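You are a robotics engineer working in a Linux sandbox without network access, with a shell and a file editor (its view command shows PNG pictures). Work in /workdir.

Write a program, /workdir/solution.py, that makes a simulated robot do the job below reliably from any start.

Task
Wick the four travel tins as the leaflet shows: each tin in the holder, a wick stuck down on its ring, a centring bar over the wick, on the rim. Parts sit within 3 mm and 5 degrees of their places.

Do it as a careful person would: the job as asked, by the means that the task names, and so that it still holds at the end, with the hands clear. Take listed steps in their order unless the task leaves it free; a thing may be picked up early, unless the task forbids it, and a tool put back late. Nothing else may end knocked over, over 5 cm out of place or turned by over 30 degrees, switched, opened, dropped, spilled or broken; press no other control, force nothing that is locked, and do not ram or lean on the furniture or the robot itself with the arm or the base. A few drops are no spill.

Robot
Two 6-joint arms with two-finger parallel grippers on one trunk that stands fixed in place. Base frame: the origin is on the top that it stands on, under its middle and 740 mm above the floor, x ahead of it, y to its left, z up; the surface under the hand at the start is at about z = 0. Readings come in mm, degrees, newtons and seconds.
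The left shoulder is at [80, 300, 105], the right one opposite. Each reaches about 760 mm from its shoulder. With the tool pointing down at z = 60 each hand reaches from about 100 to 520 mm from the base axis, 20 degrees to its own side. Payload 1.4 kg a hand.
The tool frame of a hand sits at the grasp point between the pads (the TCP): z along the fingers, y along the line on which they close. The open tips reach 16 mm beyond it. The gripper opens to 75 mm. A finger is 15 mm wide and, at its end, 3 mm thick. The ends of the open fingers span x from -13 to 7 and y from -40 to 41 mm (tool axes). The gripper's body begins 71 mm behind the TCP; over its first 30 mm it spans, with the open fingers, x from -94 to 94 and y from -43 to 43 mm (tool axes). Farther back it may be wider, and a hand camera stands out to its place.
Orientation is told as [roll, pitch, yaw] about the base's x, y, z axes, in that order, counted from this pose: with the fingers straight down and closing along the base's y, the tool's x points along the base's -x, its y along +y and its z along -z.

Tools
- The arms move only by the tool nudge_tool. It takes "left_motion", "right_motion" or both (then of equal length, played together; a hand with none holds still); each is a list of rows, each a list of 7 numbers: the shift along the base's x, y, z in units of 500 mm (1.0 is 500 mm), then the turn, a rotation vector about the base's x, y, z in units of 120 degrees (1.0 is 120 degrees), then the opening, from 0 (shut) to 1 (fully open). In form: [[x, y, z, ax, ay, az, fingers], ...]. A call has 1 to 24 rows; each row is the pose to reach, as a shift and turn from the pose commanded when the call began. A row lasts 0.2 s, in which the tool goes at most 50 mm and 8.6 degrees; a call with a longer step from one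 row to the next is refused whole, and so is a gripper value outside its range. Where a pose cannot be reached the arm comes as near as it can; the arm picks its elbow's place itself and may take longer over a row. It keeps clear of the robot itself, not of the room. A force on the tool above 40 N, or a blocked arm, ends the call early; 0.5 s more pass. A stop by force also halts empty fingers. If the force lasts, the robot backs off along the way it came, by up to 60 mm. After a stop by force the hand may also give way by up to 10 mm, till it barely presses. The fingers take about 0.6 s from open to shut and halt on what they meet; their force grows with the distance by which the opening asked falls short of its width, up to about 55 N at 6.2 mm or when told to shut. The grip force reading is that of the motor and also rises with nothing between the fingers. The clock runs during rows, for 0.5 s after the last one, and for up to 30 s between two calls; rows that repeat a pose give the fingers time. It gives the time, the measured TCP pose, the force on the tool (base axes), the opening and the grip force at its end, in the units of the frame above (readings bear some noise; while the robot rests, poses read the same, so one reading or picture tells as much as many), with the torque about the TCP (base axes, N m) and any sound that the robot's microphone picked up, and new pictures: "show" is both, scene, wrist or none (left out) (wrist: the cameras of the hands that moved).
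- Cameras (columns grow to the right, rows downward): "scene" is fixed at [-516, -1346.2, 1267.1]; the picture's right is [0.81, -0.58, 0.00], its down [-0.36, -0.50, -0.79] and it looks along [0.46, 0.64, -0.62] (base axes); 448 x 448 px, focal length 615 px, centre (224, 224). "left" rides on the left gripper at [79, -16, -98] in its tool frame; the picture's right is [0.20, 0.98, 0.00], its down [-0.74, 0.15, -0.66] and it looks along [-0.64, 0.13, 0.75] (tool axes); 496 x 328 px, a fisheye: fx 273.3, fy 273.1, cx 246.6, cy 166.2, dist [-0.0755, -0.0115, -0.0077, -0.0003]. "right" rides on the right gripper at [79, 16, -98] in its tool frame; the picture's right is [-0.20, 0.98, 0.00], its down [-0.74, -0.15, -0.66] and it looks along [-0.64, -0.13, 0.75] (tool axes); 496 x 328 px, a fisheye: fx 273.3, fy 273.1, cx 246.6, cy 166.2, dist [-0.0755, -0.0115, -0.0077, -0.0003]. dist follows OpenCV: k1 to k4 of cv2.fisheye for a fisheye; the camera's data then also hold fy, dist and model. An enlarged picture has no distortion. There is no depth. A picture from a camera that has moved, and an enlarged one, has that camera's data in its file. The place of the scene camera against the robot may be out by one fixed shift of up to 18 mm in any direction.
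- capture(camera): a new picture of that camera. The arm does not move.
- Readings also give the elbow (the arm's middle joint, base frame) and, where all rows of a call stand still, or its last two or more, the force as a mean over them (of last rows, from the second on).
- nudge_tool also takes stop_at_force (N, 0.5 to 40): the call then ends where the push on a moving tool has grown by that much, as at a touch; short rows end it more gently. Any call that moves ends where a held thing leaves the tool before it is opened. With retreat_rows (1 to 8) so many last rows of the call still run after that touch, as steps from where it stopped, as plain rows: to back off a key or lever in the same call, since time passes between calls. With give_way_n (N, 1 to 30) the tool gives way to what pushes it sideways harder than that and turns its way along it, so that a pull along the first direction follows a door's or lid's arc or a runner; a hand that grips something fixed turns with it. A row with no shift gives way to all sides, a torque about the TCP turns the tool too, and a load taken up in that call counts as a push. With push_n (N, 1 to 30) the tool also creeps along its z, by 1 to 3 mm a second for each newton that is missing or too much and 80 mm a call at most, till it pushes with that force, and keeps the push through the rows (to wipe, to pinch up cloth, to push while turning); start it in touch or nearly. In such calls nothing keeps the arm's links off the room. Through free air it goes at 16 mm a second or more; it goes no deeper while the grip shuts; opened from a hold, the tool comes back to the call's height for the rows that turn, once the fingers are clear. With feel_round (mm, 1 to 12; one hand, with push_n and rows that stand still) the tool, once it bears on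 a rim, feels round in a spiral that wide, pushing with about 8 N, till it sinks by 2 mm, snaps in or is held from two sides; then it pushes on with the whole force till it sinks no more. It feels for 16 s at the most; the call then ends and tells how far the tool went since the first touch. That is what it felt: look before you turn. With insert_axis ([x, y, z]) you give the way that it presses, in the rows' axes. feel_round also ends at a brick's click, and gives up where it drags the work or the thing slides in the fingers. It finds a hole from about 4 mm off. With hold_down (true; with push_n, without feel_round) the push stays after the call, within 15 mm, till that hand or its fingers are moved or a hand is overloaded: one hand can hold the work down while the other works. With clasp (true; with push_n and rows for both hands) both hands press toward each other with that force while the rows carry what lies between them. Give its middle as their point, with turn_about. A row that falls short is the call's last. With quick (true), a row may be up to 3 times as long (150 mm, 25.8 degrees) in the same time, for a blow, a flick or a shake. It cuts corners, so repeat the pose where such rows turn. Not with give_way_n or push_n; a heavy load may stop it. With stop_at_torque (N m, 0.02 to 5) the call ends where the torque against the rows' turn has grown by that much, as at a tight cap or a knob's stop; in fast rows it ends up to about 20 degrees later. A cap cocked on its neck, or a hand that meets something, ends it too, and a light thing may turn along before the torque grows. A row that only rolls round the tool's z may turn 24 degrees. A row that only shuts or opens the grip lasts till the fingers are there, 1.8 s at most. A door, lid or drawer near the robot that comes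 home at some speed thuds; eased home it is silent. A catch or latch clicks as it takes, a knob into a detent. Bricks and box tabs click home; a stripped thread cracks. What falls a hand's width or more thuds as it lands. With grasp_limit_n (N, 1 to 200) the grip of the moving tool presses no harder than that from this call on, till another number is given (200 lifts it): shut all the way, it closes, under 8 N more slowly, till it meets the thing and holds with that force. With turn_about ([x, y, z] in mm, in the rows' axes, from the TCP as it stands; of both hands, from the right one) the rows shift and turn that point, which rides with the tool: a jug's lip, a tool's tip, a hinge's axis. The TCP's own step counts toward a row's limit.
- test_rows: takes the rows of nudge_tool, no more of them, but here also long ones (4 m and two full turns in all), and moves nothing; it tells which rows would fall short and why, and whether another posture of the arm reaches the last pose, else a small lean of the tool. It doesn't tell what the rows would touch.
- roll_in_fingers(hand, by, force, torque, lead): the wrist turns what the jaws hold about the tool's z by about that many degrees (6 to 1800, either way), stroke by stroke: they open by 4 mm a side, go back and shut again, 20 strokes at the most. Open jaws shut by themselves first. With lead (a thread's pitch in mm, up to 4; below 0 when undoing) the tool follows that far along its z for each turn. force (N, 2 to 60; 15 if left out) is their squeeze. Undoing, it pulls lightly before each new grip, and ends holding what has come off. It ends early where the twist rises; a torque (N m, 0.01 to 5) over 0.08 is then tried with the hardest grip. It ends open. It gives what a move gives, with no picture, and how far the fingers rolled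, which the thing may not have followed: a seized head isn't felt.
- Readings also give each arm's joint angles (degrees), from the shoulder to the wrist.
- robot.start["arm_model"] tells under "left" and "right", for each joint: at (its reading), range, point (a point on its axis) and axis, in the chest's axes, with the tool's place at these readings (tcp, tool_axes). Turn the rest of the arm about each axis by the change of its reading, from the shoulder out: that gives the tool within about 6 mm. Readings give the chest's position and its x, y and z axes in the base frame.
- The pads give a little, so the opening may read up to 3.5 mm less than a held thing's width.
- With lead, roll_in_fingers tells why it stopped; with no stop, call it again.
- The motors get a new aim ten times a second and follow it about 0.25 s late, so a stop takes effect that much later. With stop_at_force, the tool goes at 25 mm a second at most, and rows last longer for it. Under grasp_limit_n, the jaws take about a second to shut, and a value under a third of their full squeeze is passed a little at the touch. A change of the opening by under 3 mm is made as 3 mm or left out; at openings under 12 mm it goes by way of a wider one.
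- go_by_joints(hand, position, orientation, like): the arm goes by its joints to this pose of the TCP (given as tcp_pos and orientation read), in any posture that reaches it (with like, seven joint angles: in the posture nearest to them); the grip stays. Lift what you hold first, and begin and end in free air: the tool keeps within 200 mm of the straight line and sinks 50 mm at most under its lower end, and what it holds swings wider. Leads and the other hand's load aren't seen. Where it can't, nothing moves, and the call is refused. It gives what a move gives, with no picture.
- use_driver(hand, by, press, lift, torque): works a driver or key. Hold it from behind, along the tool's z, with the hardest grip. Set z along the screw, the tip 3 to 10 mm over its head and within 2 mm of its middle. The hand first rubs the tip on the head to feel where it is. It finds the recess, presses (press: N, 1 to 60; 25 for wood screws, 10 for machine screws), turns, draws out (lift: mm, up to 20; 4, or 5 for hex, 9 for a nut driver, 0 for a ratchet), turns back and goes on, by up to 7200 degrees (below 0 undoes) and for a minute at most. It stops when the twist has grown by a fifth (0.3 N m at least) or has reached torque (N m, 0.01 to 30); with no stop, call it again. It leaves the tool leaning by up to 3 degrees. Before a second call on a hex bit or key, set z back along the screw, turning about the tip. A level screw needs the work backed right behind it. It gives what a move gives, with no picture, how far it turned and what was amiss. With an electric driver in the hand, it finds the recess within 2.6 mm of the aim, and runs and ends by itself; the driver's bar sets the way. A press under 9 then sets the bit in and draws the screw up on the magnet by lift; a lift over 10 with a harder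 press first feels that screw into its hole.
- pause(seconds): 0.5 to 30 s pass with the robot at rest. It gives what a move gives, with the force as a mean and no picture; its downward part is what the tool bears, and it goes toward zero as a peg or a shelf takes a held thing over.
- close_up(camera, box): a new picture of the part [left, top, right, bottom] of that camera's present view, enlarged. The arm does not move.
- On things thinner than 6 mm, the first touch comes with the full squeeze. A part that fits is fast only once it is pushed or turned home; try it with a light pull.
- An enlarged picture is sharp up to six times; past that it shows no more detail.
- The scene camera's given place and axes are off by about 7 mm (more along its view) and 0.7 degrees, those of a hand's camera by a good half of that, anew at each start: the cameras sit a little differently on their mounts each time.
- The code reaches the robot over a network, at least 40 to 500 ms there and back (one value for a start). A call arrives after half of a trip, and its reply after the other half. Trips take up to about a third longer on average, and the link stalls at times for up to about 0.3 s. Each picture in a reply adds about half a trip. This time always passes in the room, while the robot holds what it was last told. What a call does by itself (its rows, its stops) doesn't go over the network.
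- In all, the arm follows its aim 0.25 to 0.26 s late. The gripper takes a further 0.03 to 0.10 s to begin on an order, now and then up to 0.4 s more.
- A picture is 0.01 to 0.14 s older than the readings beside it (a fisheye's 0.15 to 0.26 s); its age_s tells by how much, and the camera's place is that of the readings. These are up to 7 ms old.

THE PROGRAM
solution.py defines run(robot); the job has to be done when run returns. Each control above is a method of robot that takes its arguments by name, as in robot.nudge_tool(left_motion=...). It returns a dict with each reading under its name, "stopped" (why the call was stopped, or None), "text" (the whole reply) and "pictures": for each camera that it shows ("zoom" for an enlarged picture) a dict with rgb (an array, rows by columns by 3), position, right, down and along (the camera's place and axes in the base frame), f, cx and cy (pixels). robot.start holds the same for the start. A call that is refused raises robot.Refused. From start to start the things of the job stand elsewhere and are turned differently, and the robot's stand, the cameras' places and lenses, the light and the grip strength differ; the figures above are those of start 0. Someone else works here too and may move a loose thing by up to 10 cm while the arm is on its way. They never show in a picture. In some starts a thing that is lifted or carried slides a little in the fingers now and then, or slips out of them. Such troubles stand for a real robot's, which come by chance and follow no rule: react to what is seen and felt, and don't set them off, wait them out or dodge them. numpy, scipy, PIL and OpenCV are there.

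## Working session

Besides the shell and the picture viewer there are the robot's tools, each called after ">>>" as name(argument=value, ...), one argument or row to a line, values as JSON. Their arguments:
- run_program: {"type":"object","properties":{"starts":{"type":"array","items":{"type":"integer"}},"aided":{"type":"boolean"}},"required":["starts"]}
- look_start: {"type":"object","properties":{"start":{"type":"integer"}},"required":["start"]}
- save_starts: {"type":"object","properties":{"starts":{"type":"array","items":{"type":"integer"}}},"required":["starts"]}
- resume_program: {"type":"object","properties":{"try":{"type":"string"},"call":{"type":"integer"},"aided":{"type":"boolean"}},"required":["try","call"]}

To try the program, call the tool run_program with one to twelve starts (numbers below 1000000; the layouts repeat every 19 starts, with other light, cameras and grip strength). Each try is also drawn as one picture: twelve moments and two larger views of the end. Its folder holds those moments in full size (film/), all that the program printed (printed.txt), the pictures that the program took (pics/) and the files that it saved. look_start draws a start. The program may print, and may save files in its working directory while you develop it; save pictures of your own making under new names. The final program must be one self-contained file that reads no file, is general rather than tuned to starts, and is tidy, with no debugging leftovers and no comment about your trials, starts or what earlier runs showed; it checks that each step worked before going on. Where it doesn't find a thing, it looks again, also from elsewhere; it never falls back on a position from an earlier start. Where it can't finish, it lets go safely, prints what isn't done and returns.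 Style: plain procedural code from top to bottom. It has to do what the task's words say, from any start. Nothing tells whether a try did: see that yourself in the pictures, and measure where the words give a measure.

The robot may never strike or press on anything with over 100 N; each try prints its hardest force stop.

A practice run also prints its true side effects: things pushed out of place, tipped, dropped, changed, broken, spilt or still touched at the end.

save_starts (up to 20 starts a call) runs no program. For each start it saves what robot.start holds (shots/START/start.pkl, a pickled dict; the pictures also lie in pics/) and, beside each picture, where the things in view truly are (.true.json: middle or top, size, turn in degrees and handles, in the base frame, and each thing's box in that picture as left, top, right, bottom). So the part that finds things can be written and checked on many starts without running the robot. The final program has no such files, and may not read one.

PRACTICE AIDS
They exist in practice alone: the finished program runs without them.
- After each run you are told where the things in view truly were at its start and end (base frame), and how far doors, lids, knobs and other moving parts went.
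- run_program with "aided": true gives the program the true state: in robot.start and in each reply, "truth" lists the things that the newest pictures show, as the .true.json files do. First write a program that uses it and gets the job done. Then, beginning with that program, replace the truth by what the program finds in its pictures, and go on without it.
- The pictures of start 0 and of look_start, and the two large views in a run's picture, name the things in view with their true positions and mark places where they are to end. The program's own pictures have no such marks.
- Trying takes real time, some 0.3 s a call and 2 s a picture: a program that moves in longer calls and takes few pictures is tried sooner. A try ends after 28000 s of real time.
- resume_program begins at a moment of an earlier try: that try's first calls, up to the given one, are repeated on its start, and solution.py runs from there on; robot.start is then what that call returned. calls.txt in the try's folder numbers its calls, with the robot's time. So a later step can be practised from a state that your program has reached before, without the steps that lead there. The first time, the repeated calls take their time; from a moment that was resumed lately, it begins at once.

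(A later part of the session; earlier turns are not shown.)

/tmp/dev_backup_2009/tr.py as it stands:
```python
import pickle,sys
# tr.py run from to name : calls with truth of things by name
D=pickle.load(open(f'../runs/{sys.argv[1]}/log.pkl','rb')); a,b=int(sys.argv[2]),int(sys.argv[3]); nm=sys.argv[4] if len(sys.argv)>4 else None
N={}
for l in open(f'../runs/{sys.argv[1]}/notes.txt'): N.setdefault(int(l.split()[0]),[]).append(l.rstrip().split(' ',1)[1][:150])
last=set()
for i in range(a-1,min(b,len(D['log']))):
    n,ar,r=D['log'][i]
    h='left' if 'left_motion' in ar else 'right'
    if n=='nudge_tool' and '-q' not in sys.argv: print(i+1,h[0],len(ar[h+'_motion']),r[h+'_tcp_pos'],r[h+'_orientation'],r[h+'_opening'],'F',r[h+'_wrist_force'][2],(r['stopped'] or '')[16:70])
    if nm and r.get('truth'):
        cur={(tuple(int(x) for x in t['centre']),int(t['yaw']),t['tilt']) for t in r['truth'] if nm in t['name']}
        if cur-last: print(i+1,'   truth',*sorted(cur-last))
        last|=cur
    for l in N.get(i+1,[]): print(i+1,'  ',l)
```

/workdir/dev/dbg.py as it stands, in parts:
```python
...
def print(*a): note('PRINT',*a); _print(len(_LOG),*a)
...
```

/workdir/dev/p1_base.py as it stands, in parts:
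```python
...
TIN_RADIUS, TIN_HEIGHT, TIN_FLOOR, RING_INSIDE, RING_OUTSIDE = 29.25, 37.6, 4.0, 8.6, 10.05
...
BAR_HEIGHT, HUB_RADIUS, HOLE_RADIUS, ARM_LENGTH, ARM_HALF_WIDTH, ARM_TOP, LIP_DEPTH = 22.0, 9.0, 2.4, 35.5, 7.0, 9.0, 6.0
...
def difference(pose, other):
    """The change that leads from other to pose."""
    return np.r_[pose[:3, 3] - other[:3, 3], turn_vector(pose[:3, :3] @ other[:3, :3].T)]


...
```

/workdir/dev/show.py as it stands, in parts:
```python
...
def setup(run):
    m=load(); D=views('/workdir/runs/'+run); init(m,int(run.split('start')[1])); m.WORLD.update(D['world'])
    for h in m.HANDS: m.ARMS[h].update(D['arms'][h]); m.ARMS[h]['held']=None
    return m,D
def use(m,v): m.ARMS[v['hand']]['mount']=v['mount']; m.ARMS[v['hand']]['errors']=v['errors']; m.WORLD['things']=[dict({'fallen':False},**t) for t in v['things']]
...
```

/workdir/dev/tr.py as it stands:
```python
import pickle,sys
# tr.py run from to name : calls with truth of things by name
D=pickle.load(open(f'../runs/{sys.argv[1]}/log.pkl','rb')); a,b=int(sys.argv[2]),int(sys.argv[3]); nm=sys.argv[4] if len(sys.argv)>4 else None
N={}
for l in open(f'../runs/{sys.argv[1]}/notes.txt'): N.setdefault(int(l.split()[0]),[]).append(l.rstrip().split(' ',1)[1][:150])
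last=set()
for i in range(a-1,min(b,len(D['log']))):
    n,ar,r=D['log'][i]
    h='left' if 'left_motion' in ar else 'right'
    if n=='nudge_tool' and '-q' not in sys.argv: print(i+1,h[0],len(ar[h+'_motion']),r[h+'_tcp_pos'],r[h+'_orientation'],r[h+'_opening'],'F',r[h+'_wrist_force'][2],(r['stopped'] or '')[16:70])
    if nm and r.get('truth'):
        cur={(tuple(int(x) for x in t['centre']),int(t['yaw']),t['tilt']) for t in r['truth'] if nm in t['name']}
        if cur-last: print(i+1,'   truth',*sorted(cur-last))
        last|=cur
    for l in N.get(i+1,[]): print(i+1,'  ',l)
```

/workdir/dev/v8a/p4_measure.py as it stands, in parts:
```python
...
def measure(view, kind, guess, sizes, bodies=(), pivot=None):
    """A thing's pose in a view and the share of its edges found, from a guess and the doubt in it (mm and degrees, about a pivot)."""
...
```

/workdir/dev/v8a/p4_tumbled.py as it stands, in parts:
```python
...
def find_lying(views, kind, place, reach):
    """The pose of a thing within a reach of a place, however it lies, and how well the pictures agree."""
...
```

```bash
cd /workdir/dev; export OMP_NUM_THREADS=1 OPENBLAS_NUM_THREADS=1; python3 tr.py 053_start164 62 110 'travel tin' -q | cut -c1-200; grep -n "examined\|PLAN\|PRINT\|RIGHT" ../runs/053_start164/notes.txt | cut -c1-150; echo; python3 tr.py 053_start167 140 225 'travel tin' -q | cut -c1-200
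```

```text
62    truth ((165, -90, 19), 109, 0) ((277, 123, 19), -67, 0) ((288, 242, 19), 150, 0) ((427, 67, 19), -178, 0)
62    v25 t68 PRINT FAR 68.76 330 45 [649.2 174.8]
62    v25 t68 travel 0.05
66    v26 t91 size_up 0.82 [ 2.  -3.4  1.3 -0.3  0.5  0. ]
69    v27 t94 size_up 0.72 [-1.  -4.1  1.6  0.2  2.1 -0.1]
71    truth ((276, 121, 19), -67, 0)
72    truth ((244, 137, 53), -67, 0)
72    v27 t98 travel 0.16
73    truth ((663, 176, 80), -49, 3)
74    v28 t102 held 0.68 [-0.2 -0.3 -0.3  0.  -0.  -1. ]
74    v28 t102 aim 12 [  0.3  -0.9 -40.5   0.7   0.2  -0. ]
75    truth ((664, 174, 39), -49, 2)
76    v29 t104 held 0.91 [ 1.8 -0.  -0.2  0.   2.6 -0. ]
76    v29 t104 aim 12 [ 1.3 -0.2  1.4 -0.3 -2.5  0. ]
77    truth ((665, 174, 38), -49, 4)
77    v29 t105 crept [-0.2 -0.2  9.7  0.1  0.5  0.1]
78    truth ((665, 174, 27), -49, 5)
78    v29 t106 lower False [-0.2 -0.  -1.9 -0.1 -0.4  0.1] [0.9, -0.1, -0.4]
79    truth ((665, 173, 23), -49, 5)
79    v29 t107 lower False [ 0.2  0.2 -5.9 -0.1 -0.1 -0.2] [-0.6, 0.3, 0.3]
80    truth ((665, 173, 22), -49, 5)
80    v29 t108 lower False [ 0.1 -0.3 -7.2 -0.  -0.  -0.1] [-1.3, 0.9, 0.8]
81    truth ((665, 174, 19), -49, 0)
82    v29 t110 STOCK [4, 4, 4]
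82    v29 t110 travel 0.16
86    v30 t114 travel 0.16
87    v31 t114 travel 0.16
89    v32 t118 travel 0.16
91    v33 t120 travel 0.16
95    v34 t132 travel 0.16
99    v35 t136 travel 0.16
101    v36 t139 travel 0.16
102    v37 t139 examined tin 29.53 [669.  257.8  12.6] 29.77 25.59
102    v37 t139 PLAN tin right [146. -86.] 60 6 [ 300. -125.] 2
102    v37 t139 travel 8.33
104    v37 t151 travel 0.11
107    v38 t156 size_up 1.00 [-1.3  3.1  1.2 -0.1  0.3  0. ]
110    v39 t160 size_up 0.93 [ 1.1 -0.1  1.  -0.   0.4  0. ]
1:62 v25 t68 PRINT FAR 68.76 330 45 [649.2 174.8]
23:102 v37 t139 examined tin 29.53 [669.  257.8  12.6] 29.77 25.59
24:102 v37 t139 PLAN tin right [146. -86.] 60 6 [ 300. -125.] 2
40:127 v45 t175 PLAN tin left [270. 248.] 0 6 [300. -35.] 3
59:155 v55 t206 PLAN tin right [406.  74.] 45 23 [ 300. -305.] 0
107:265 v93 t376 examined tin 31.88 [ 19.5 207.6  61.3] 134.11 26.36
112:277 v97 t397 examined tin 27.13 [506.7 -20.   54.6] 118.32 18.63
118:287 v101 t415 examined tin 0.40 [262.8 481.7  37.1] 172.44 0.29
150:363 v131 t545 examined tin 11.82 [246.8 -23.1  27.1] 68.73 5.61
155:373 v135 t561 examined tin 45.43 [ 244.  -311.2   26.9] 60.63 59.15
160:385 v139 t583 examined tin 26.19 [ 47.7 225.1  40.7] 126.92 9.55
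161:385 v139 t583 PLAN wick right [ 404. -318.] 315 11 [ 300. -305.] 0
178:412 v144 t625 PLAN wick right [ 412. -270.] 45 17 [ 300. -125.] 2
195:435 v149 t653 PLAN wick right [ 420. -224.] 45 17 [300. -35.] 3
212:458 v154 t680 PLAN bar right [ 192. -206.] 180 6 [ 300. -125.] 2
228:481 v159 t707 PLAN bar right [ 310. -548.] 180 6 [ 300. -305.] 0
244:507 v164 t740 PLAN bar right [ 224. -478.] 180 11 [300. -35.] 3
260:531 v169 t770 PLAN press right [ 301.6 -305.7] 240 11 [ 300. -305.] 0
279:548 v175 t789 PLAN press right [ 300.8 -122.9] 105 11 [ 300. -125.] 2
299:566 v181 t813 PLAN press right [299.5 -32.2] 75 11 [300. -35.] 3
320:583 v187 t834 PRINT Not done: pocket 2 has no tin; pocket 2 has no wick; pocket 2 has no bar.

140    truth ((319, -39, 42), -115, 1) ((320, -310, 25), 143, 0) ((450, 47, 19), -124, 0) ((697, 127, 19), -114, 0)
141    v50 t223 holder [ 0.5  0.3  0.1 -0.   0.   0.1]
142    v51 t223 held 0.99 [ 0.2 -0.  -0.2 -0.   0.   0. ]
142    v51 t223 aim 17 [-0.1 -0.2  0.8 -0.2 -0.1  0. ]
143    truth ((319, -39, 40), -115, 1)
144    truth ((319, -39, 38), -115, 1)
145    truth ((318, -39, 36), -115, 1)
146    truth ((319, -39, 36), -115, 1)
146    v51 t227 crept [ 0.4  0.4 10.  -0.1 -0.2 -0. ]
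147    truth ((319, -40, 25), -115, 0)
147    v51 t229 lower False [ 0.3  0.2 -1.4 -0.3  0.1  0.2] [1.2, -1.8, 7.3]
151    v53 t231 share tin 0.98
151    v53 t231 sits 1.00 [-0.4  0.4  0.1] 0.56 0 tin
151    v53 t231 PLAN tin left [442.  42.] 345 17 [ 306.6 -130. ] 2
151    v53 t231 travel 0.46
152    truth ((542, 80, 19), -141, 0)
153    v54 t235 size_up 0 [ 0.2 -3.  -0.3  0.  -0.   0. ]
153    v54 t235 PRINT Trying again: the tin is not where it was.
153    v54 t235 travel 0.43
155    v55 t240 travel 0.43
157    v56 t241 travel 0.42
159    v57 t245 travel 0.42
161    v58 t248 travel 0.43
163    v59 t259 travel 0.41
165    v60 t262 travel 0.42
167    v61 t265 travel 0.40
169    v62 t267 examined tin 185.70 [536.6  72.7   1.3] 1.23 0.64
169    v62 t267 PLAN tin left [536.6  72.7] 165 17 [ 306.6 -130. ] 2
169    v62 t267 travel 0.44
173    v63 t280 size_up 0.23 [ 4.8  1.3 -8.2  0.1  0.4  0. ]
173    v63 t280 PRINT Trying again: the tin is not where it was.
173    v63 t280 travel 0.43
175    v64 t283 travel 0.41
177    v65 t286 travel 0.42
179    v66 t289 travel 0.40
181    v67 t291 travel 0.43
184    v68 t303 travel 0.41
186    v69 t306 travel 0.42
188    v70 t309 travel 0.40
190    v71 t311 examined tin 177.41 [536.6  72.6   0.5] 1.05 0.85
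190    v71 t311 PLAN tin left [536.6  72.6] 180 17 [ 306.6 -130. ] 2
190    v71 t311 travel 0.44
194    v72 t323 size_up 0.20 [ 3.9 -1.2 -5.9  0.   0.2  0.1]
194    v72 t323 PRINT Trying again: the tin is not where it was.
194    v72 t323 travel 0.43
196    v73 t326 travel 0.41
198    v74 t329 travel 0.42
200    v75 t332 travel 0.40
202    v76 t334 travel 0.43
205    v77 t344 travel 0.41
207    v78 t347 travel 0.42
209    v79 t350 travel 0.40
211    v80 t352 examined tin 178.75 [537.1  72.4   0.8] 1.06 0.61
211    v80 t352 PLAN tin left [537.1  72.4] 225 -10 [ 306.6 -130. ] 2
211    v80 t352 travel 0.43
214    v81 t365 size_up 1.00 [ 9.8 -6.4 11.5 -0.8 -1.9 -0. ]
215    v82 t365 size_up 0.99 [-7.9  0.1 -0.6 -0.2  0.  -0. ]
220    v83 t371 size_up 0.92 [-1.9  0.3  0.4 -0.3  0.1  0. ]
223    truth ((539, 88, 72), -141, 0)
223    v83 t376 travel 0.44
224    truth ((415, 150, 79), -141, 1)
225    truth ((316, -126, 75), -175, 0)
```

```bash
cd /workdir/dev; export OMP_NUM_THREADS=1 OPENBLAS_NUM_THREADS=1; cat show.py; python3 show.py 053_start167 54 62 63 72 81 82; cp ../pics/z.png ../pics/z1.png; python3 show.py 053_start164 30 31 32 33 34 37; sed -n 60,214p p4_tumbled.py
```

```text
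from off import *
def setup(run):
    m=load(); D=views('/workdir/runs/'+run); init(m,int(run.split('start')[1])); m.WORLD.update(D['world'])
    for h in m.HANDS: m.ARMS[h].update(D['arms'][h]); m.ARMS[h]['held']=None
    return m,D
def use(m,v): m.ARMS[v['hand']]['mount']=v['mount']; m.ARMS[v['hand']]['errors']=v['errors']; m.WORLD['things']=[dict({'fallen':False},**t) for t in v['things']]
def edges(m,v,kind,p): return m.apply(p,np.vstack([e[0] for e in m.KINDS[kind]['edges'](m.apply(m.inverse(p),v['camera'][:3,3]))]))
if __name__=='__main__':
    ims=[]; cols=3
    for a in sys.argv[1:]:
        if 'start' in a: m,D=setup(a); continue
        if a[0]=='c': cols=int(a[1:]); continue
        v=D['views'][int(a.rstrip('r'))]; use(m,v); sc=400/v['rgb'].shape[1]; im=cv2.resize(v['rgb'][:,:,::-1],None,fx=sc,fy=sc,interpolation=cv2.INTER_AREA)
        if a[-1]!='r':
            for t in v['things']: dots(m,v,edges(m,v,t['kind'],t['pose'])[::2],im,sc)
        cv2.putText(im,a,(3,14),0,0.5,(0,255,255),1); ims.append(im)
    mont(ims,cols)
    return shape["outlines"]


def outline_places(view, kind, poses, stride=1):
    """Where the pieces of a thing's edges lie in a picture at each of these poses, and their courses as complex numbers."""
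    poses = (inverse(view["camera"]) @ poses).astype(np.float32)
    eyes = -np.einsum("nij,ni->nj", poses[:, :3, :3], poses[:, :3, 3])
    edges = outlines(kind)[(eyes @ SIGHTS.T).argmax(1), :, ::stride] @ poses[:, None, :3, :3].transpose(0, 1, 3, 2)
    points = edges[:, 0] + poses[:, None, :3, 3]
    places = pixels(view, points)
    return places, (pixels(view, points + edges[:, 1]) - places) @ [1, 1j]


def disc(radius):
    return cv2.getStructuringElement(cv2.MORPH_ELLIPSE, (2 * round(radius) + 1,) * 2)


def accounted_for(view, kind, scale, things):
    """Mask of the picture's parts where something known could be taken for a stray thing of this kind."""
    alike = [body for thing in things if kind in ("tin", thing["kind"]) for body in bodies_of(thing)]
    mask = outline_mask(view, alike, round(3 * scale)).astype(np.uint8)
    lines = [(WORLD["holder"], holder_edges() + rectangle(45, 195, HOLDER_TOP, 2, None) + rectangle(45, 195, 0, 2, None))]
    if kind != "bar":
        rims = [circle([0, 0, TIN_HEIGHT], TIN_RADIUS, 90, None), circle([0, 0, TIN_FLOOR], RING_INSIDE, 20, None)]
        lines += [(thing["pose"], rims) for thing in things if thing["kind"] == "tin"]
        lines += [(WORLD["plate"], rectangle(100, half, PLATE_TOP - 2, 2, None)) for half in (18, 22, 26, 30)]
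    for place in np.clip(project(view, np.vstack([apply(pose, joined(edges)[0]) for pose, edges in lines])), -999, 999):
        cv2.circle(mask, (int(place[0]), int(place[1])), round(2.5 * scale), 1, -1)
    table = np.array([on_level(view, np.dstack(np.indices(mask.shape)[::-1]) + 0.5, z) for z in (0, BAR_HEIGHT * (kind == "bar"))])
    return (mask > 0) | (from_map("clutter", table).max(0) < 8) | (from_map("seen", table[0]) < 0.5) | hand_mask(view)


def evidence_in(view, kind, place, things):
    """What a picture tells of a stray thing near a place: its scale, the edges that may be the thing's (as doubled angles),
    where it could show any, and how far each pixel lies from the thing's colour."""
    scale = view["f"] / np.linalg.norm(place - view["camera"][:3, 3])
    logs = against_table(view)
    field = -np.square(cv2.Sobel(logs, -1, 1, 0) + 1j * cv2.Sobel(logs, -1, 0, 1)).mean(-1)
    field *= np.tanh(abs(field) / 0.12) / (abs(field) + 1e-9)
    red, light, blue = np.moveaxis(logs, -1, 0)
    wood = outline_mask(view, [apply(WORLD["holder"], box(45, 195, 0, HOLDER_TOP))])
    orange = (red - blue > np.where(wood, 1.15, 0.9)) & (red - light > np.where(wood, 0.62, 0.45))
    pale = cv2.morphologyEx(blue, cv2.MORPH_TOPHAT, disc(4 * scale)) > 0.12
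    likely = cv2.dilate({"tin": ~orange, "wick": pale, "bar": orange}[kind].astype(np.uint8), disc(1 + scale))
    coloured = {"tin": ~orange, "wick": (red - light > 0.12) & (blue - light > -0.22) & (light > -0.3), "bar": orange}[kind]
    usable = ~accounted_for(view, kind, scale, things)
    hidden = hand_mask(view) | outline_mask(view, [body for thing in things if thing["kind"] == "tin" for body in bodies_of(thing)], 0)
    return {"view": view, "scale": scale, "edges": field * usable * np.maximum(likely, 0.3 * (kind == "wick")), "usable": usable,
            "off colour": distance_transform_edt(~(coloured | hidden)) / scale}


def softened(evidence, blur):
    """The same evidence, for poses that may be off by about so many mm."""
    edges, width = evidence["edges"], blur * evidence["scale"]
    edges = cv2.GaussianBlur(np.dstack([edges.real, edges.imag]).astype(np.float32), (0, 0), width) @ [1, 1j] * np.hypot(1, width)
    return evidence | {"edges": edges / np.maximum(1, abs(edges)), "off colour": np.minimum(evidence["off colour"] / blur / 2, 1)}


def looked_up(image, places):
    """The values of a picture at these places, zero outside it."""
    columns, rows = np.moveaxis(np.clip(places + 1, 0, np.array(image.shape[::-1]) + 1).astype(np.int32), -1, 0)
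    return np.pad(image, 1)[rows, columns]


def agreement(evidence, kind, poses, stride):
    """For each pose, the length in mm over which the thing's edges run along those of a picture,
    less some for the rest of them and for wrong colours."""
    core = SHAPES[kind]["core"] @ poses[:, :3, :3].transpose(0, 2, 1) + poses[:, None, :3, 3]
    scores = []
    for each in evidence:
        places, courses = outline_places(each["view"], kind, poses, stride)
        lengths = abs(courses) + 1e-6
        along = (looked_up(each["edges"], places) * courses.conj() ** 2).real / lengths
        scores.append((along - 0.25 * lengths * looked_up(each["usable"], places)).sum(1) * stride / each["scale"]
                      - 10 * looked_up(each["off colour"], project(each["view"], core)).sum(1))
    lowest = (poses[:, 2, :3] @ np.vstack(KINDS[kind]["bodies"]).T).min(1) + poses[:, 2, 3]
    return np.mean(scores, 0) - 10 * np.maximum(0, -6 - lowest)


def middle_of(kind):
    body = np.vstack(KINDS[kind]["bodies"])
    return (body.min(0) + body.max(0)) / 2


def climb(evidence, kind, poses, blurs):
    """Shake many poses, ever more finely, towards the pictures' edges. Gives the best one and its agreement."""
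    rng = np.random.default_rng(0)
    middle = middle_of(kind)
    count = 400
    for blur in blurs:
        soft = [softened(each, blur) for each in evidence]
        stride = 2 if blur > 2 else 1
        scores = np.concatenate([agreement(soft, kind, part, stride) for part in np.array_split(poses, len(poses) // 5000 + 1)])
        best = np.argsort(-scores)[:count]
        poses, scores = poses[best], scores[best]
        for _ in range(4):
            tries = 2400 // len(poses)
            changes = np.tile(np.eye(4), (tries * len(poses), 1, 1))
            steps = rng.normal(size=(len(changes), 6)) * blur * rng.choice([0.3, 0.7, 2], (len(changes), 6), p=[0.5, 0.4, 0.1])
            flips = np.eye(3)[0] * rng.choice([0, 90, 180, 270], (len(changes), 1), p=[0.85, 0.05, 0.05, 0.05])
            changes[:, :3, :3] = turn(steps[:, 3:] * [3 if kind == "bar" else 1.5, 1.5, 1.5]) @ turn(flips)
            changes[:, :3, 3] = steps[:, :3] + middle - changes[:, :3, :3] @ middle
            shaken = np.repeat(poses, tries, 0) @ changes
            gains = agreement(soft, kind, shaken, stride).reshape(len(poses), tries)
            better = gains.max(1) > scores
            poses[better] = shaken.reshape(len(poses), tries, 4, 4)[np.arange(len(poses)), gains.argmax(1)][better]
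            scores = np.maximum(scores, gains.max(1))
        count = max(count // 2, 20)
    return poses[scores.argmax()], scores.max()


def find_lying(views, kind, place, reach):
    """The pose of a thing within a reach of a place, however it lies, and how well the pictures agree."""
    rng = np.random.default_rng(0)
    count = 60000
    evidence = [evidence_in(view, kind, place, others()) for view in views]
    spots = np.r_[place[:2], 0] + rng.uniform(-reach, reach, (count, 3)) * [1, 1, 0]
    floor = ground(spots)
    lure = 1
    for each in evidence:
        density = cv2.GaussianBlur(np.where(each["usable"], abs(each["edges"]) * each["scale"], 0.05), (0, 0), 12 * each["scale"])
        lure *= 0.06 + np.minimum(looked_up(density - 0.05, project(each["view"], spots + (floor[:, None] + 15) * [0, 0, 1])), 0.1)
    chosen = rng.choice(count, count, p=lure / lure.sum())
    resting = np.array([turn([angle, 0, 0]) for angle in (0, 90, 180)])[rng.integers(3, size=count)]
    turns = turn(rng.normal(size=(count, 3)) * rng.choice([2, 15, 60], (count, 1))) @ turn(rng.uniform(0, 360, (count, 1)) * [0, 0, 1]) @ resting
    poses = np.tile(np.eye(4), (count, 1, 1))
    poses[:, :3, :3] = turns
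    poses[:, :3, 3] = spots[chosen] - turns @ middle_of(kind)
    poses[:, 2, 3] = floor[chosen] - (turns[:, 2] @ np.vstack(KINDS[kind]["bodies"]).T).min(1) + rng.uniform(-1, 1, count) * rng.choice([0, 16], count)
    return climb(evidence, kind, poses, (4, 3, 2.2, 1.6, 1.2, 0.9))


def openness(views, pose):
    """How much a tin's top looks like its open end: with the black ring deep inside, or else matt grey and no mirror."""
    rings, tints = [], []
    for view in views:
        eye = apply(inverse(pose), view["camera"][:3, 3])
        if eye[2] - TIN_HEIGHT > 0.15 * np.linalg.norm(eye):
            logs, kernel = against_table(view), disc(1.5 * view["f"] / np.linalg.norm(eye))
            dark = cv2.dilate(cv2.morphologyEx(logs[..., 1], cv2.MORPH_BLACKHAT, kernel), kernel)
            rings.extend(looked_up(dark, project(view, apply(pose, tin_edges(eye)[-1][0]))))
            tints.extend(looked_up(logs[..., 0] - logs[..., 1], project(view, apply(pose, cylinder(16, TIN_HEIGHT, TIN_HEIGHT)))))
    if len(rings) > 8:
        return 2 if np.median(rings) > 0.7 else -2
    return max(-1, 1 - abs(np.median(tints) - 0.3) / 0.06) if tints else 0


def level_shift(view, thing):
    """By how much a picture shows a thing to lie beside its noted place, if it shows it well."""
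    shifts = np.array(list(product(np.arange(-9, 9.1, 0.75), np.arange(-9, 9.1, 0.75), [0])))
    evidence = softened(evidence_in(view, thing["kind"], thing["pose"][:3, 3], others(thing)), 1.2)
    poses = np.array([shifted(thing["pose"], shift) for shift in shifts])
    scores = agreement([evidence], thing["kind"], poses, 1) - np.square(shifts).sum(1) / 4
    note("shift", shifts[scores.argmax()], scores.max())
    return shifts[scores.argmax()] * (scores.max() > 20)
```

View /workdir/pics/z1.png

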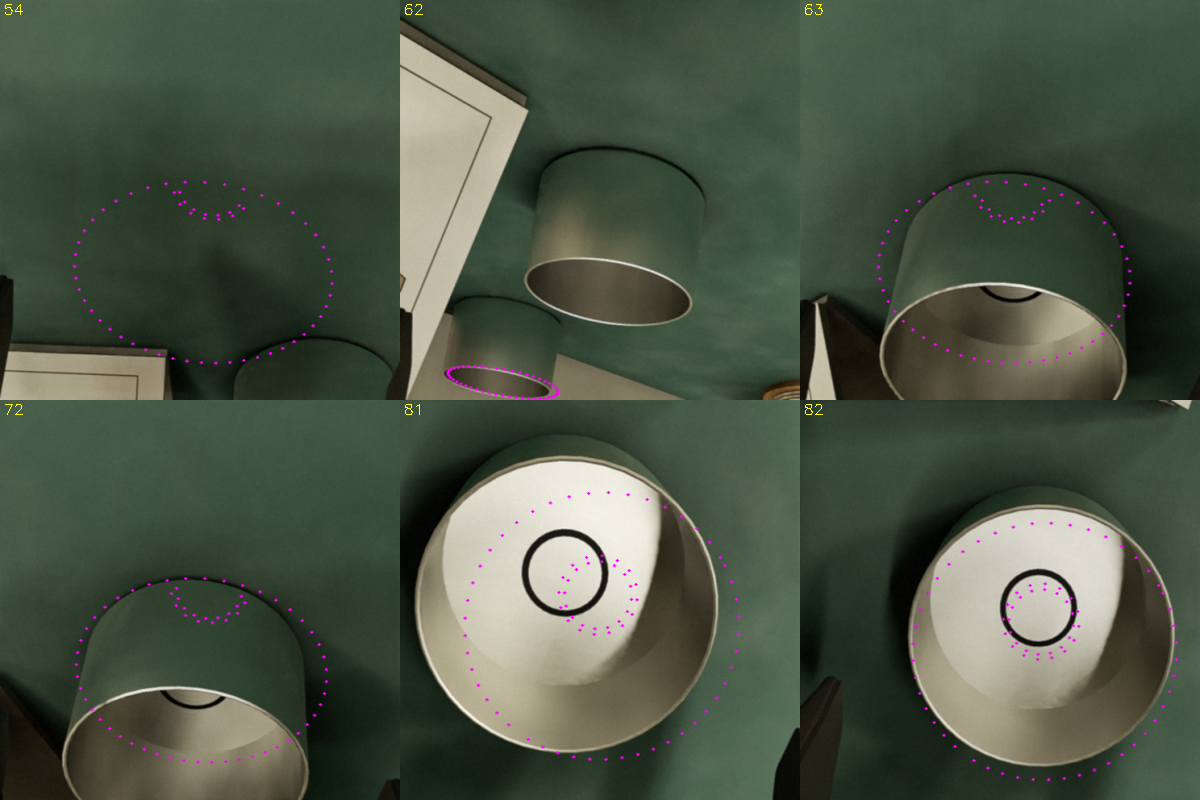

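View /workdir/pics/z.png

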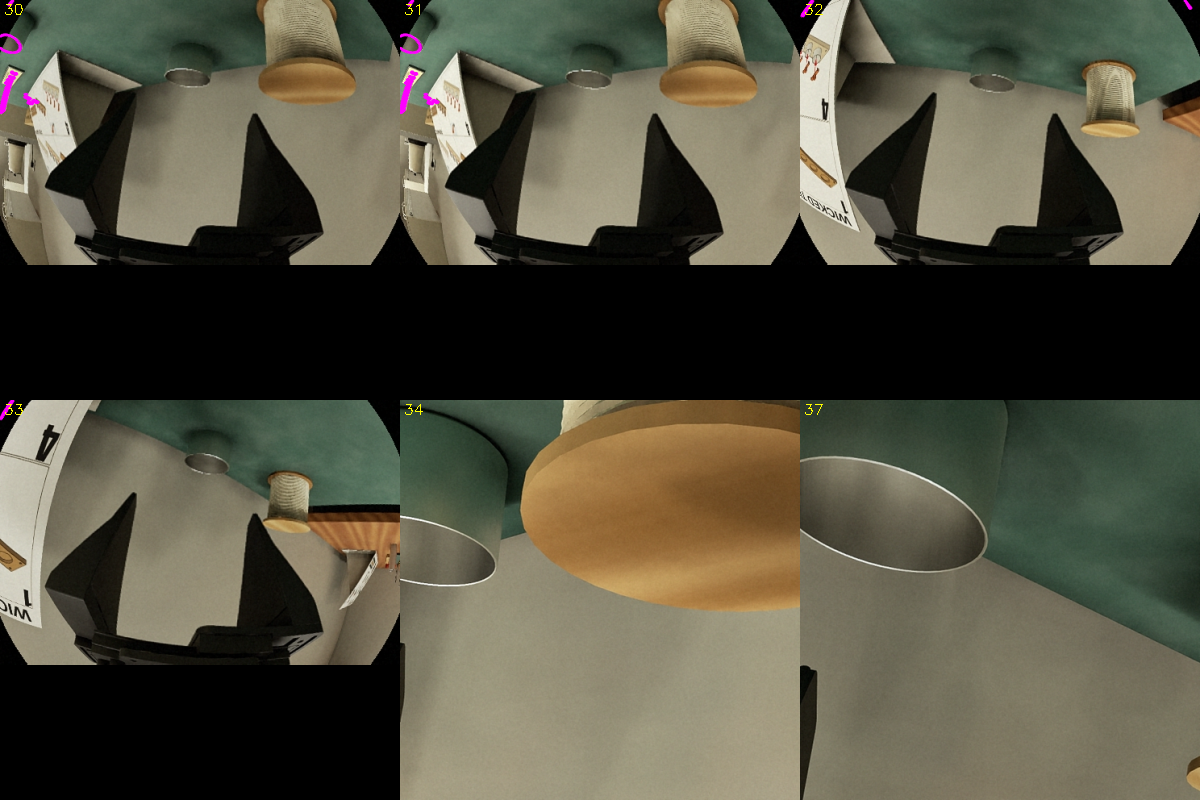

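```bash
cd /workdir/dev; cat p3_find.py; sed -n 1,219p p2_edges.py
```

```text
# ---------------------------------------------------------------- finding things by colour

GREEN, GREY, WARM, REDNESS, LIGHT, SEEN = range(6)
TABLE_MIDDLE, TABLE_HALF = (300, 0), (440, 840)


def learn_table_colour(hand, views):
    colours = np.vstack([view["image"][~hand_mask(view)][::7] for view in views])
    green = (colours[:, 1] > 1.1 * colours[:, 0]) & (colours[:, 1] > colours[:, 2]) & (colours[:, 1] > 25)
    ARMS[hand]["table colour"] = np.median(colours[green], 0)


def against_table(view):
    """The logarithms of a picture's colours over the table's."""
    return np.log((view["image"] + 3) / (ARMS[view["hand"]]["table colour"] + 3))


def colour_classes(view):
    """Layers for the colours and the brightness, told against the table's, and for what the hand does not hide."""
    if "classes" not in view:
        logs = against_table(view)
        light = logs[..., 1]
        red, blue = logs[..., 0] - light, logs[..., 2] - light
        seen = ~hand_mask(view)
        lit = logs.max(-1) > -0.55
        grey = (red < 0.53) & (blue > -0.21)
        layers = [(red < 0.17) & (light > -1.0), (red >= 0.17) & grey & lit, (red >= 0.17) & ~grey & lit,
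                  np.clip(red, 0, 1) * lit, np.clip((light + 1) / 2.5, 0, 1), 1]
        view["classes"] = np.stack([layer * seen * 255 for layer in layers], -1).astype(np.uint8)
    return view["classes"]


def top_view(views, height, cell=2):
    """The places of a level grid, and the share of each colour that the views show there."""
    axes = [np.arange(centre - span, centre + span + 1, cell) for centre, span in zip(TABLE_MIDDLE, TABLE_HALF)]
    grid = np.stack(np.meshgrid(*axes, [height], indexing="ij"), -1)[:, :, 0].astype(np.float32)
    shares = np.zeros((*grid.shape[:2], 6), np.float32)
    for view in views:
        points = apply(inverse(view["camera"]), grid)
        places = (pixels(view, points) - 0.5).astype(np.float32)
        distance = np.linalg.norm(points, axis=-1)
        weight = (300 / distance) ** 5 * (points[..., 2] > 0.4 * distance)
        classes = colour_classes(view)
        shares += np.dstack([cv2.remap(classes[..., k:k + 3].copy(), places, None, cv2.INTER_LINEAR) for k in (0, 3)]) * weight[..., None] / 255
    return grid, shares / (shares[..., SEEN:] + 0.002)


def stencil(half_length, half_width, yaw, cell, round_ends=False):
    """A turned rectangle, or a disc, that sums to one."""
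    reach = int(np.hypot(half_length, half_width) / cell) + 1
    x, y = np.mgrid[-reach:reach + 1, -reach:reach + 1] * cell
    along, across = turn([0, 0, -yaw])[:2, :2] @ [x.ravel(), y.ravel()]
    inside = half_length - np.hypot(along, across) if round_ends else np.minimum(half_length - abs(along), half_width - abs(across))
    return np.clip(inside / cell + 0.5, 0, 1).reshape(x.shape).astype(np.float32)


def best_places(grid, scores, least, apart):
    """Poses at the peaks of score maps, one map for each yaw, the best first."""
    yaws = list(scores)
    stack = np.array([scores[yaw] for yaw in yaws])
    score, found = stack.max(0), []
    while score.max() > least and len(found) < 12:
        peak = np.unravel_index(score.argmax(), score.shape)
        found.append((float(score[peak]), frame([*grid[peak][:2], 0], turn([0, 0, yaws[stack[:, peak[0], peak[1]].argmax()]]))))
        score = np.where(np.linalg.norm(grid - grid[peak], axis=-1) < apart, 0, score)
    return found


def shape_means(shares, inside, outside, size, band, yaw, cell, round_ends=False):
    """At each place the mean of some layers within a shape, and of others in a band round it."""
    near, far = (stencil(size[0] + width, size[1] + width, yaw, cell, round_ends) for width in band)
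    kernels = stencil(*size, yaw, cell, round_ends), far - np.pad(near, (len(far) - len(near)) // 2)
    means = []
    for layers, kernel in zip((inside, outside), kernels):
        part, seen = (cv2.filter2D(shares[..., chosen].sum(-1), -1, kernel / kernel.sum(), borderType=cv2.BORDER_CONSTANT)
                      for chosen in (layers, [SEEN]))
        means.append(part / np.maximum(seen, 0.75))
    return np.array(means)


def spot_holder(views):
    grid, shares = top_view(views, HOLDER_TOP, cell=5)
    scores = {yaw: shape_means(shares, [GREY, WARM], [GREEN], (195, 45), (6, 26), yaw, 5).prod(0) for yaw in range(0, 180, 2)}
    return best_places(grid, scores, 0.5, 200)


def spot_tins(views):
    grid, shares = top_view(views, TIN_HEIGHT)
    score = shape_means(shares, [GREY], [GREEN, WARM], (27, 27), (4, 12), 0, 2, True).prod(0)
    return best_places(grid, {0: score}, 0.62, 50)


def spot_bars(views):
    grid, shares = top_view(views, 10)
    on_table = cv2.blur(shares[..., GREEN], (70, 70)) > 0.15
    scores = {}
    for yaw in range(0, 180, 6):
        bar, around = shape_means(shares, [REDNESS], [REDNESS], (34, 6), (5, 11), yaw, 2)
        scores[yaw] = (bar - around) * (bar > 0.5) * on_table
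    return best_places(grid, scores, 0.38, 45)


def spot_plate(views):
    grid, shares = top_view(views, PLATE_TOP, cell=4)
    scores = {yaw: shape_means(shares, [GREY, WARM], [GREEN], (98, 28), (4, 12), yaw, 4).prod(0) for yaw in range(0, 180, 3)}
    return best_places(grid, scores, 0.62, 150)


def spot_wicks(views):
    grid, shares = top_view(views, PLATE_TOP + 1)
    tab, around = shape_means(shares, [LIGHT], [LIGHT], (6, 6), (3, 8), 0, 2, True)
    on_plate = shape_means(shares, [GREY, WARM], [GREY, WARM], (6, 6), (3, 8), 0, 2, True).prod(0)
    on_plate *= (abs(apply(inverse(WORLD["plate"]), grid)[..., :2]) < (92, 22)).all(-1)
    return best_places(grid, {0: (around - tab) * 5 * on_plate ** 4}, 0.22, 25)


# ---------------------------------------------------------------- fitting shapes to edges

# How an edge shows: colour weights, and whether it is a step down outwards or any step.
WOOD_EDGE = (0.8, 0.2, 0.0, "down")
HOLE_EDGE = (-0.8, -0.2, 0.0, "down")
RIM_EDGE = (0.0, 0.2, 0.8, "down")
LIGHT_EDGE = (0.33, 0.33, 0.33, "down")
DARK_EDGE = (-0.33, -0.33, -0.33, "down")
ORANGE_EDGE = (0.7, -0.9, 0.0, "down")
ANY_EDGE = (1.0, 1.0, 1.0, "any")


def circle(centre, radius, count, look_as):
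    angle = (np.arange(count) + 0.5) * 2 * np.pi / count
    outward = np.c_[np.cos(angle), np.sin(angle), np.zeros(count)]
    return centre + radius * outward, np.cross([0, 0, 1], outward), look_as


def line(start, end, count, look_as):
    start, end = np.array(start, float), np.array(end, float)
    share = (np.arange(count)[:, None] + 0.5) / count
    return start + share * (end - start), np.tile(unit(end - start), (count, 1)), look_as


def rectangle(half_x, half_y, height, spacing, look_as):
    corners = np.array([[half_x, -half_y, height], [half_x, half_y, height], [-half_x, half_y, height], [-half_x, -half_y, height]])
    return [line(a, b, int(np.linalg.norm(b - a) / spacing), look_as) for a, b in zip(corners, np.roll(corners, -1, 0))]


def only(edge, keep):
    return edge[0][keep], edge[1][keep], edge[2]


def outline_mask(view, bodies, grow=3):
    """Mask of the picture's parts that these convex sets of points cover."""
    mask = np.zeros(view["rgb"].shape[:2], np.uint8)
    for body in bodies:
        points = apply(inverse(view["camera"]), body)
        if points[:, 2].max() > 10:
            places = np.clip(pixels(view, points), -3000, 3000)
            cv2.fillConvexPoly(mask, cv2.convexHull(np.round(places - 0.5).astype(np.int32)), 1)
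    return cv2.dilate(mask, np.ones((2 * grow + 1, 2 * grow + 1), np.uint8)) > 0


def cylinder(radius, low, high, count=16):
    return np.vstack([circle([0, 0, z], radius, count, None)[0] for z in (low, high)])


def hand_mask(view):
    """Where the hand's own fingers and body, or the lens's rim, hide the room."""
    hand = view["hand"]
    tool = view["camera"] @ inverse(ARMS[hand]["mount"])
    half = view["opening"] / 2
    sections = [(16, -3, 6.5, 3), (-4, -13, 7.5, 8), (-30, -30, 9, 21), (-52, -45, 10, 32), (-71, -58, 10, 32)]
    bodies = []
    for side in (-1, 1):
        rings = [[(x, side * (half + y), z) for x in (back, front) for y in (0, thick)] for z, back, front, thick in sections]
        bodies += [apply(tool, a + b) for a, b in zip(rings, rings[1:])]
    bodies += [apply(tool, [(x, y, z) for x in (-60, 15) for y in (edge, edge + 20) for z in (-69, -95)]) for edge in range(-60, 60, 20)]
    mask = outline_mask(view, bodies, int(round(view["f"] / 130)))
    if view.get("model") == "fisheye":
        rows, columns = np.indices(mask.shape)
        mask |= np.hypot(columns - view["cx"], rows - view["cy"]) > 246
    return mask


def joined(edges):
    """The points, tangents and looks of all these edges."""
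    looks = [edge[2] for edge in edges for _ in edge[0]]
    return np.vstack([edge[0] for edge in edges]), np.vstack([edge[1] for edge in edges]), looks


def edges_in_picture(view, points, tangents):
    """For edge points in the camera's frame, their places and the directions along and across the edge."""
    places = pixels(view, points)
    along = unit(pixels(view, points + 0.1 * tangents) - places)
    return places, along, along[..., ::-1] * [-1, 1]


def colours_at(image, places):
    return np.stack([sample(image[..., channel], places) for channel in range(3)], -1)


def edge_strength(steps, looks):
    """How well colour steps, in one row for each edge point, fit the edges' looks."""
    weights, any_step = np.array([each[:3] for each in looks]), np.array([each[3] == "any" for each in looks])
    return np.where(any_step[:, None], np.linalg.norm(steps, axis=-1) / 1.7, (steps * weights[:, None]).sum(-1))


def rough_fits(view, edges, poses, blur):
    """How near the edges come to those of the blurred picture, at each of many poses in the camera's frame."""
    points, tangents, looks = joined(edges)
    turns = poses[:, :3, :3].transpose(0, 2, 1)
    places, _, outward = edges_in_picture(view, points @ turns + poses[:, None, :3, 3], tangents @ turns)
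    image = cv2.GaussianBlur(view["image"], (0, 0), blur)
    steps = colours_at(image, places - blur * outward) - colours_at(image, places + blur * outward)
    return np.tanh(abs(edge_strength(steps.transpose(1, 0, 2), looks)) / (0.25 * image.mean())).mean(0)


def find_edges(view, points, tangents, looks, reach, hidden):
    """For each model point (in the camera's frame), the picture's edge nearest across it."""
    places, along, outward = edges_in_picture(view, points, tangents)
    offsets = np.arange(-reach - 2, reach + 2.01, 0.5)
    grid = places[:, None] + outward[:, None] * offsets[:, None]
    profile = sum(colours_at(view["image"], grid + k * along[:, None]) for k in (-1.2, 0, 1.2)) / 3
    response = edge_strength(profile[:, 2:-6] - profile[:, 6:-2], looks)
    offsets = offsets[4:-4]
    peak = np.zeros(response.shape, bool)
    peak[:, 1:-1] = (response[:, 1:-1] >= response[:, :-2]) & (response[:, 1:-1] > response[:, 2:])
    peak &= sample(hidden.astype(np.uint8), grid[:, 4:-4]) == 0
    best = np.clip(np.where(peak, response * np.exp(-0.7 * (offsets / reach) ** 2), 0).argmax(1), 1, len(offsets) - 2)
    rows = np.arange(len(points))
    before, at, after = (response[rows, best + k] for k in (-1, 0, 1))
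    offset = offsets[best] + 0.25 * np.clip((before - after) / np.minimum(before - 2 * at + after, -1e-6), -1, 1)
    visible = in_picture(view, places, 4) & (points[:, 2] > 10) & (sample(hidden.astype(np.uint8), places) == 0)
    found = visible & peak[rows, best] & (at > 2 + 0.04 * profile.mean((1, 2)))
    return places + outward * offset[:, None], outward, found, visible


def fit_shape(view, edges, placing, spread, reaches, hidden, start=None, noise=1.2):
    """Find the parameters with which placing(parameters) puts the edges, in the camera's frame, on those of the picture.

    spread is the parameters' covariance beforehand. Gives the parameters, the information that the picture adds,
    the number of edge points that agree and their share of the visible ones."""
    points, tangents, looks = joined(edges)
    prior = np.linalg.inv(spread)
    values = np.zeros(len(prior)) if start is None else np.array(start, float)
    for reach in reaches:
        pose = placing(values)
        targets, outward, found, visible = find_edges(view, apply(pose, points), tangents @ pose[:3, :3].T, looks, reach, hidden)

        def misses(values):
            return ((pixels(view, apply(placing(values), points[found])) - targets[found]) * outward[found]).sum(1)

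        rates = np.array([misses(values + step) - misses(values) for step in 0.01 * np.eye(len(values))]).T / 0.01
        for scale in (reach / 2, reach / 3, reach / 4, reach / 5):
            miss = misses(values)
            weight = 1 / (1 + (miss / max(scale, 0.5)) ** 2) ** 2 / noise ** 2
            information = rates.T @ (rates * weight[:, None])
            values = values - np.linalg.solve(information + prior, rates.T @ (weight * miss) + prior @ values)
    agree = int((np.abs(misses(values)) < max(0.8, 0.3 * view["f"] / np.linalg.norm(placing(values)[:3, 3]))).sum())
    return values, information, agree, agree / max(visible.sum(), 1)


def pocket(index):
    """Middle of a pocket, on the table's level."""
    return apply(WORLD["holder"], [0, (index - 1.5) * POCKET_PITCH, 0])


def holder_edges():
    edges = rectangle(45, 195, HOLDER_TOP, 6, WOOD_EDGE)
    edges += [circle([32 * a, 182 * b, HOLDER_TOP + 0.3], 3.9, 8, ANY_EDGE) for a in (-1, 1) for b in (-1, 1)]
    for index in range(4):
        if not in_pocket(index):
            edges.append(circle([0, (index - 1.5) * POCKET_PITCH, HOLDER_TOP], POCKET_RADIUS, 40, HOLE_EDGE))
    return edges


def update_camera(view):
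    view["camera"] = model_cameras(view["hand"], [view], ARMS[view["hand"]]["errors"])[0]


def learn_from(view, change, spread):
    """Learn the arm's errors from a view whose camera was found off by a change, with this covariance."""
    sighting = {"angles": view["angles"], "read": view["read"], "camera": nudged(view["camera"], change), "spread": spread}
    ARMS[view["hand"]]["views"].append(sighting)
    calibrate(view["hand"])
    update_camera(view)


def sight_holder(view):
    """Find the holder's edges in a view and learn from them. Gives its pose as seen from there, or None."""
    hand = view["hand"]
    update_camera(view)
    hidden = hand_mask(view) | outline_mask(view, [body for thing in WORLD["things"] for body in bodies_of(thing)])
    rates = camera_rates(hand, [view])[1][0]
    spread = rates @ ARMS[hand]["spread"] @ rates.T + np.diag(VIEW_SCATTER ** 2)
    guess = view["camera"]

    def placing(change):
        return inverse(nudged(guess, change)) @ WORLD["holder"]

    doubt = view["f"] * (np.radians(np.sqrt(np.trace(spread[3:, 3:]))) + np.sqrt(np.trace(spread[:3, :3])) / 300)
    reaches = [reach for reach in (24, 16, 10) if reach < 3 * doubt] + [6, 4, 3, 2, 2]
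    starts = np.random.default_rng(0).multivariate_normal(np.zeros(6), spread, int(min(doubt // 2, 14)))
    fits = [fit_shape(view, holder_edges(), placing, spread, reaches, hidden, start) for start in [None, *starts]]
    change, information, agree, share = max(fits, key=lambda fit: fit[2])
    if share < 0.65 or agree < (130 if doubt > 10 else 50):
        return None
    own_spread = np.linalg.inv(information + 1e-4 * np.eye(6))
    own_change = own_spread @ (information + np.linalg.inv(spread)) @ change
    learn_from(view, own_change, own_spread)
    return view["camera"] @ placing(change)


def find_fingertips(hand, views):
    """Where the open fingers' tips lie in the camera's frame, from the mean of several pictures."""
    view, mount = views[0], ARMS[hand]["nominal mount"]
    mean = np.mean([each["rgb"] for each in views], 0).max(2).astype(np.float32)
    places = []
    for tip in apply(inverse(mount), fingertips()):
        corner = (pixels(view, tip) - [32, 28]).astype(int)
        patch = cv2.resize(mean[corner[1]:corner[1] + 72, corner[0]:corner[0] + 64], None, fx=6, fy=6, interpolation=cv2.INTER_CUBIC)
        threshold = np.percentile(patch, [8, 45]).mean()
        for _ in range(2):
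            _, labels, stats, _ = cv2.connectedComponentsWithStats((patch < threshold).astype(np.uint8))
            rows, columns = np.nonzero(labels == 1 + stats[1:, 4].argmax())
            top = rows < rows.min() + 15
            x, y = int(columns[top].mean()), int(rows[top].mean())
            threshold = np.percentile(patch[max(0, y - 36):y + 48, max(0, x - 36):x + 36], [8, 65]).mean()
        places.append(corner + (np.array([columns[top].mean(), rows[top].mean()]) + 0.5) / 6)
    ways = rays(view, places)
    across = mount[:3, :3].T @ [0, 2 * FINGERTIP[1], 0]
    lengths, miss = np.linalg.lstsq(np.c_[-ways[0], ways[1]], across, rcond=None)[:2]
    tips = ways * lengths[:, None]
    if miss[0] < 1.5 ** 2 and np.linalg.norm(apply(mount, tips) - fingertips(), axis=1).max() < 20:
        ARMS[hand]["tips"] = tips
```

```bash
cd /workdir/dev; export OMP_NUM_THREADS=1 OPENBLAS_NUM_THREADS=1; cat > /tmp/t1.py <<'E'
import sys; sys.path.insert(0,'/workdir/dev')
from show import *
import inspect as I
m,D=setup('053_start164')
src=open('/workdir/dev/p4_tumbled.py').read(); i=src.index('def accounted_for'); j=src.index('def evidence_in'); f=src[i:j]
for var in ('old','new'):
    exec(f if var=='old' else f.replace('BAR_HEIGHT * (kind == "bar")','{"tin": TIN_HEIGHT, "bar": BAR_HEIGHT, "wick": 0}[kind]'),m.__dict__)
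    V=D['views'][30:34]; use(m,V[0]); t=time.time()
    p,s=m.find_lying(V,'tin',np.array([649,175,0.]),150); print(var,p[:3,3],p[:3,2],s,time.time()-t)
m,D=setup('053_start167')
for k in (63,72,81):
    v=D['views'][k]; use(m,v); th=[t for t in v['things'] if t['kind']=='tin' and abs(t['pose'][0,3]-537)<20][0]; print(v['hand'],D['views'][k-1]['hand'])
    for d in (5,9,12):
        t=time.time(); p,s=m.measure(v,'tin',th['pose'],(d,d,0.7*d,0.6,0.6,6)); print(k,d,s,m.difference(p,th['pose']),time.time()-t)
E
python3 /tmp/t1.py
```

```text
old [650.05 244.23  24.75] [0.51 0.01 0.86] 49.13405808693527 5.302042722702026
new [645.14 179.19  32.14] [-0.01  0.01 -1.  ] 58.49464292784498 4.563141822814941
left left
63 5 0.234375 [ 4.78  1.31 -8.18  0.09  0.4   0.04] 0.26140260696411133
63 9 1.0 [11.84 -8.08 15.66 -1.17 -1.73 -0.01] 0.4566965103149414
63 12 1.0 [11.83 -8.07 15.67 -1.16 -1.73 -0.01] 0.7544701099395752
left left
72 5 0.1953125 [ 3.86 -1.19 -5.89  0.01  0.22  0.05] 0.30830883979797363
72 9 0.6029411764705882 [12.11 -8.68 15.33 -0.15 -0.    0.  ] 0.4730260372161865
72 12 1.0 [12.51 -8.76 17.75 -1.27 -2.17 -0.01] 0.7651166915893555
left left
81 5 1.0 [ 9.82 -6.39 11.52 -0.82 -1.94 -0.01] 0.2299649715423584
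81 9 1.0 [ 9.83 -6.4  11.55 -0.83 -1.94 -0.  ] 0.589484691619873
81 12 1.0 [ 9.83 -6.4  11.55 -0.84 -1.94 -0.  ] 0.9243254661560059
```

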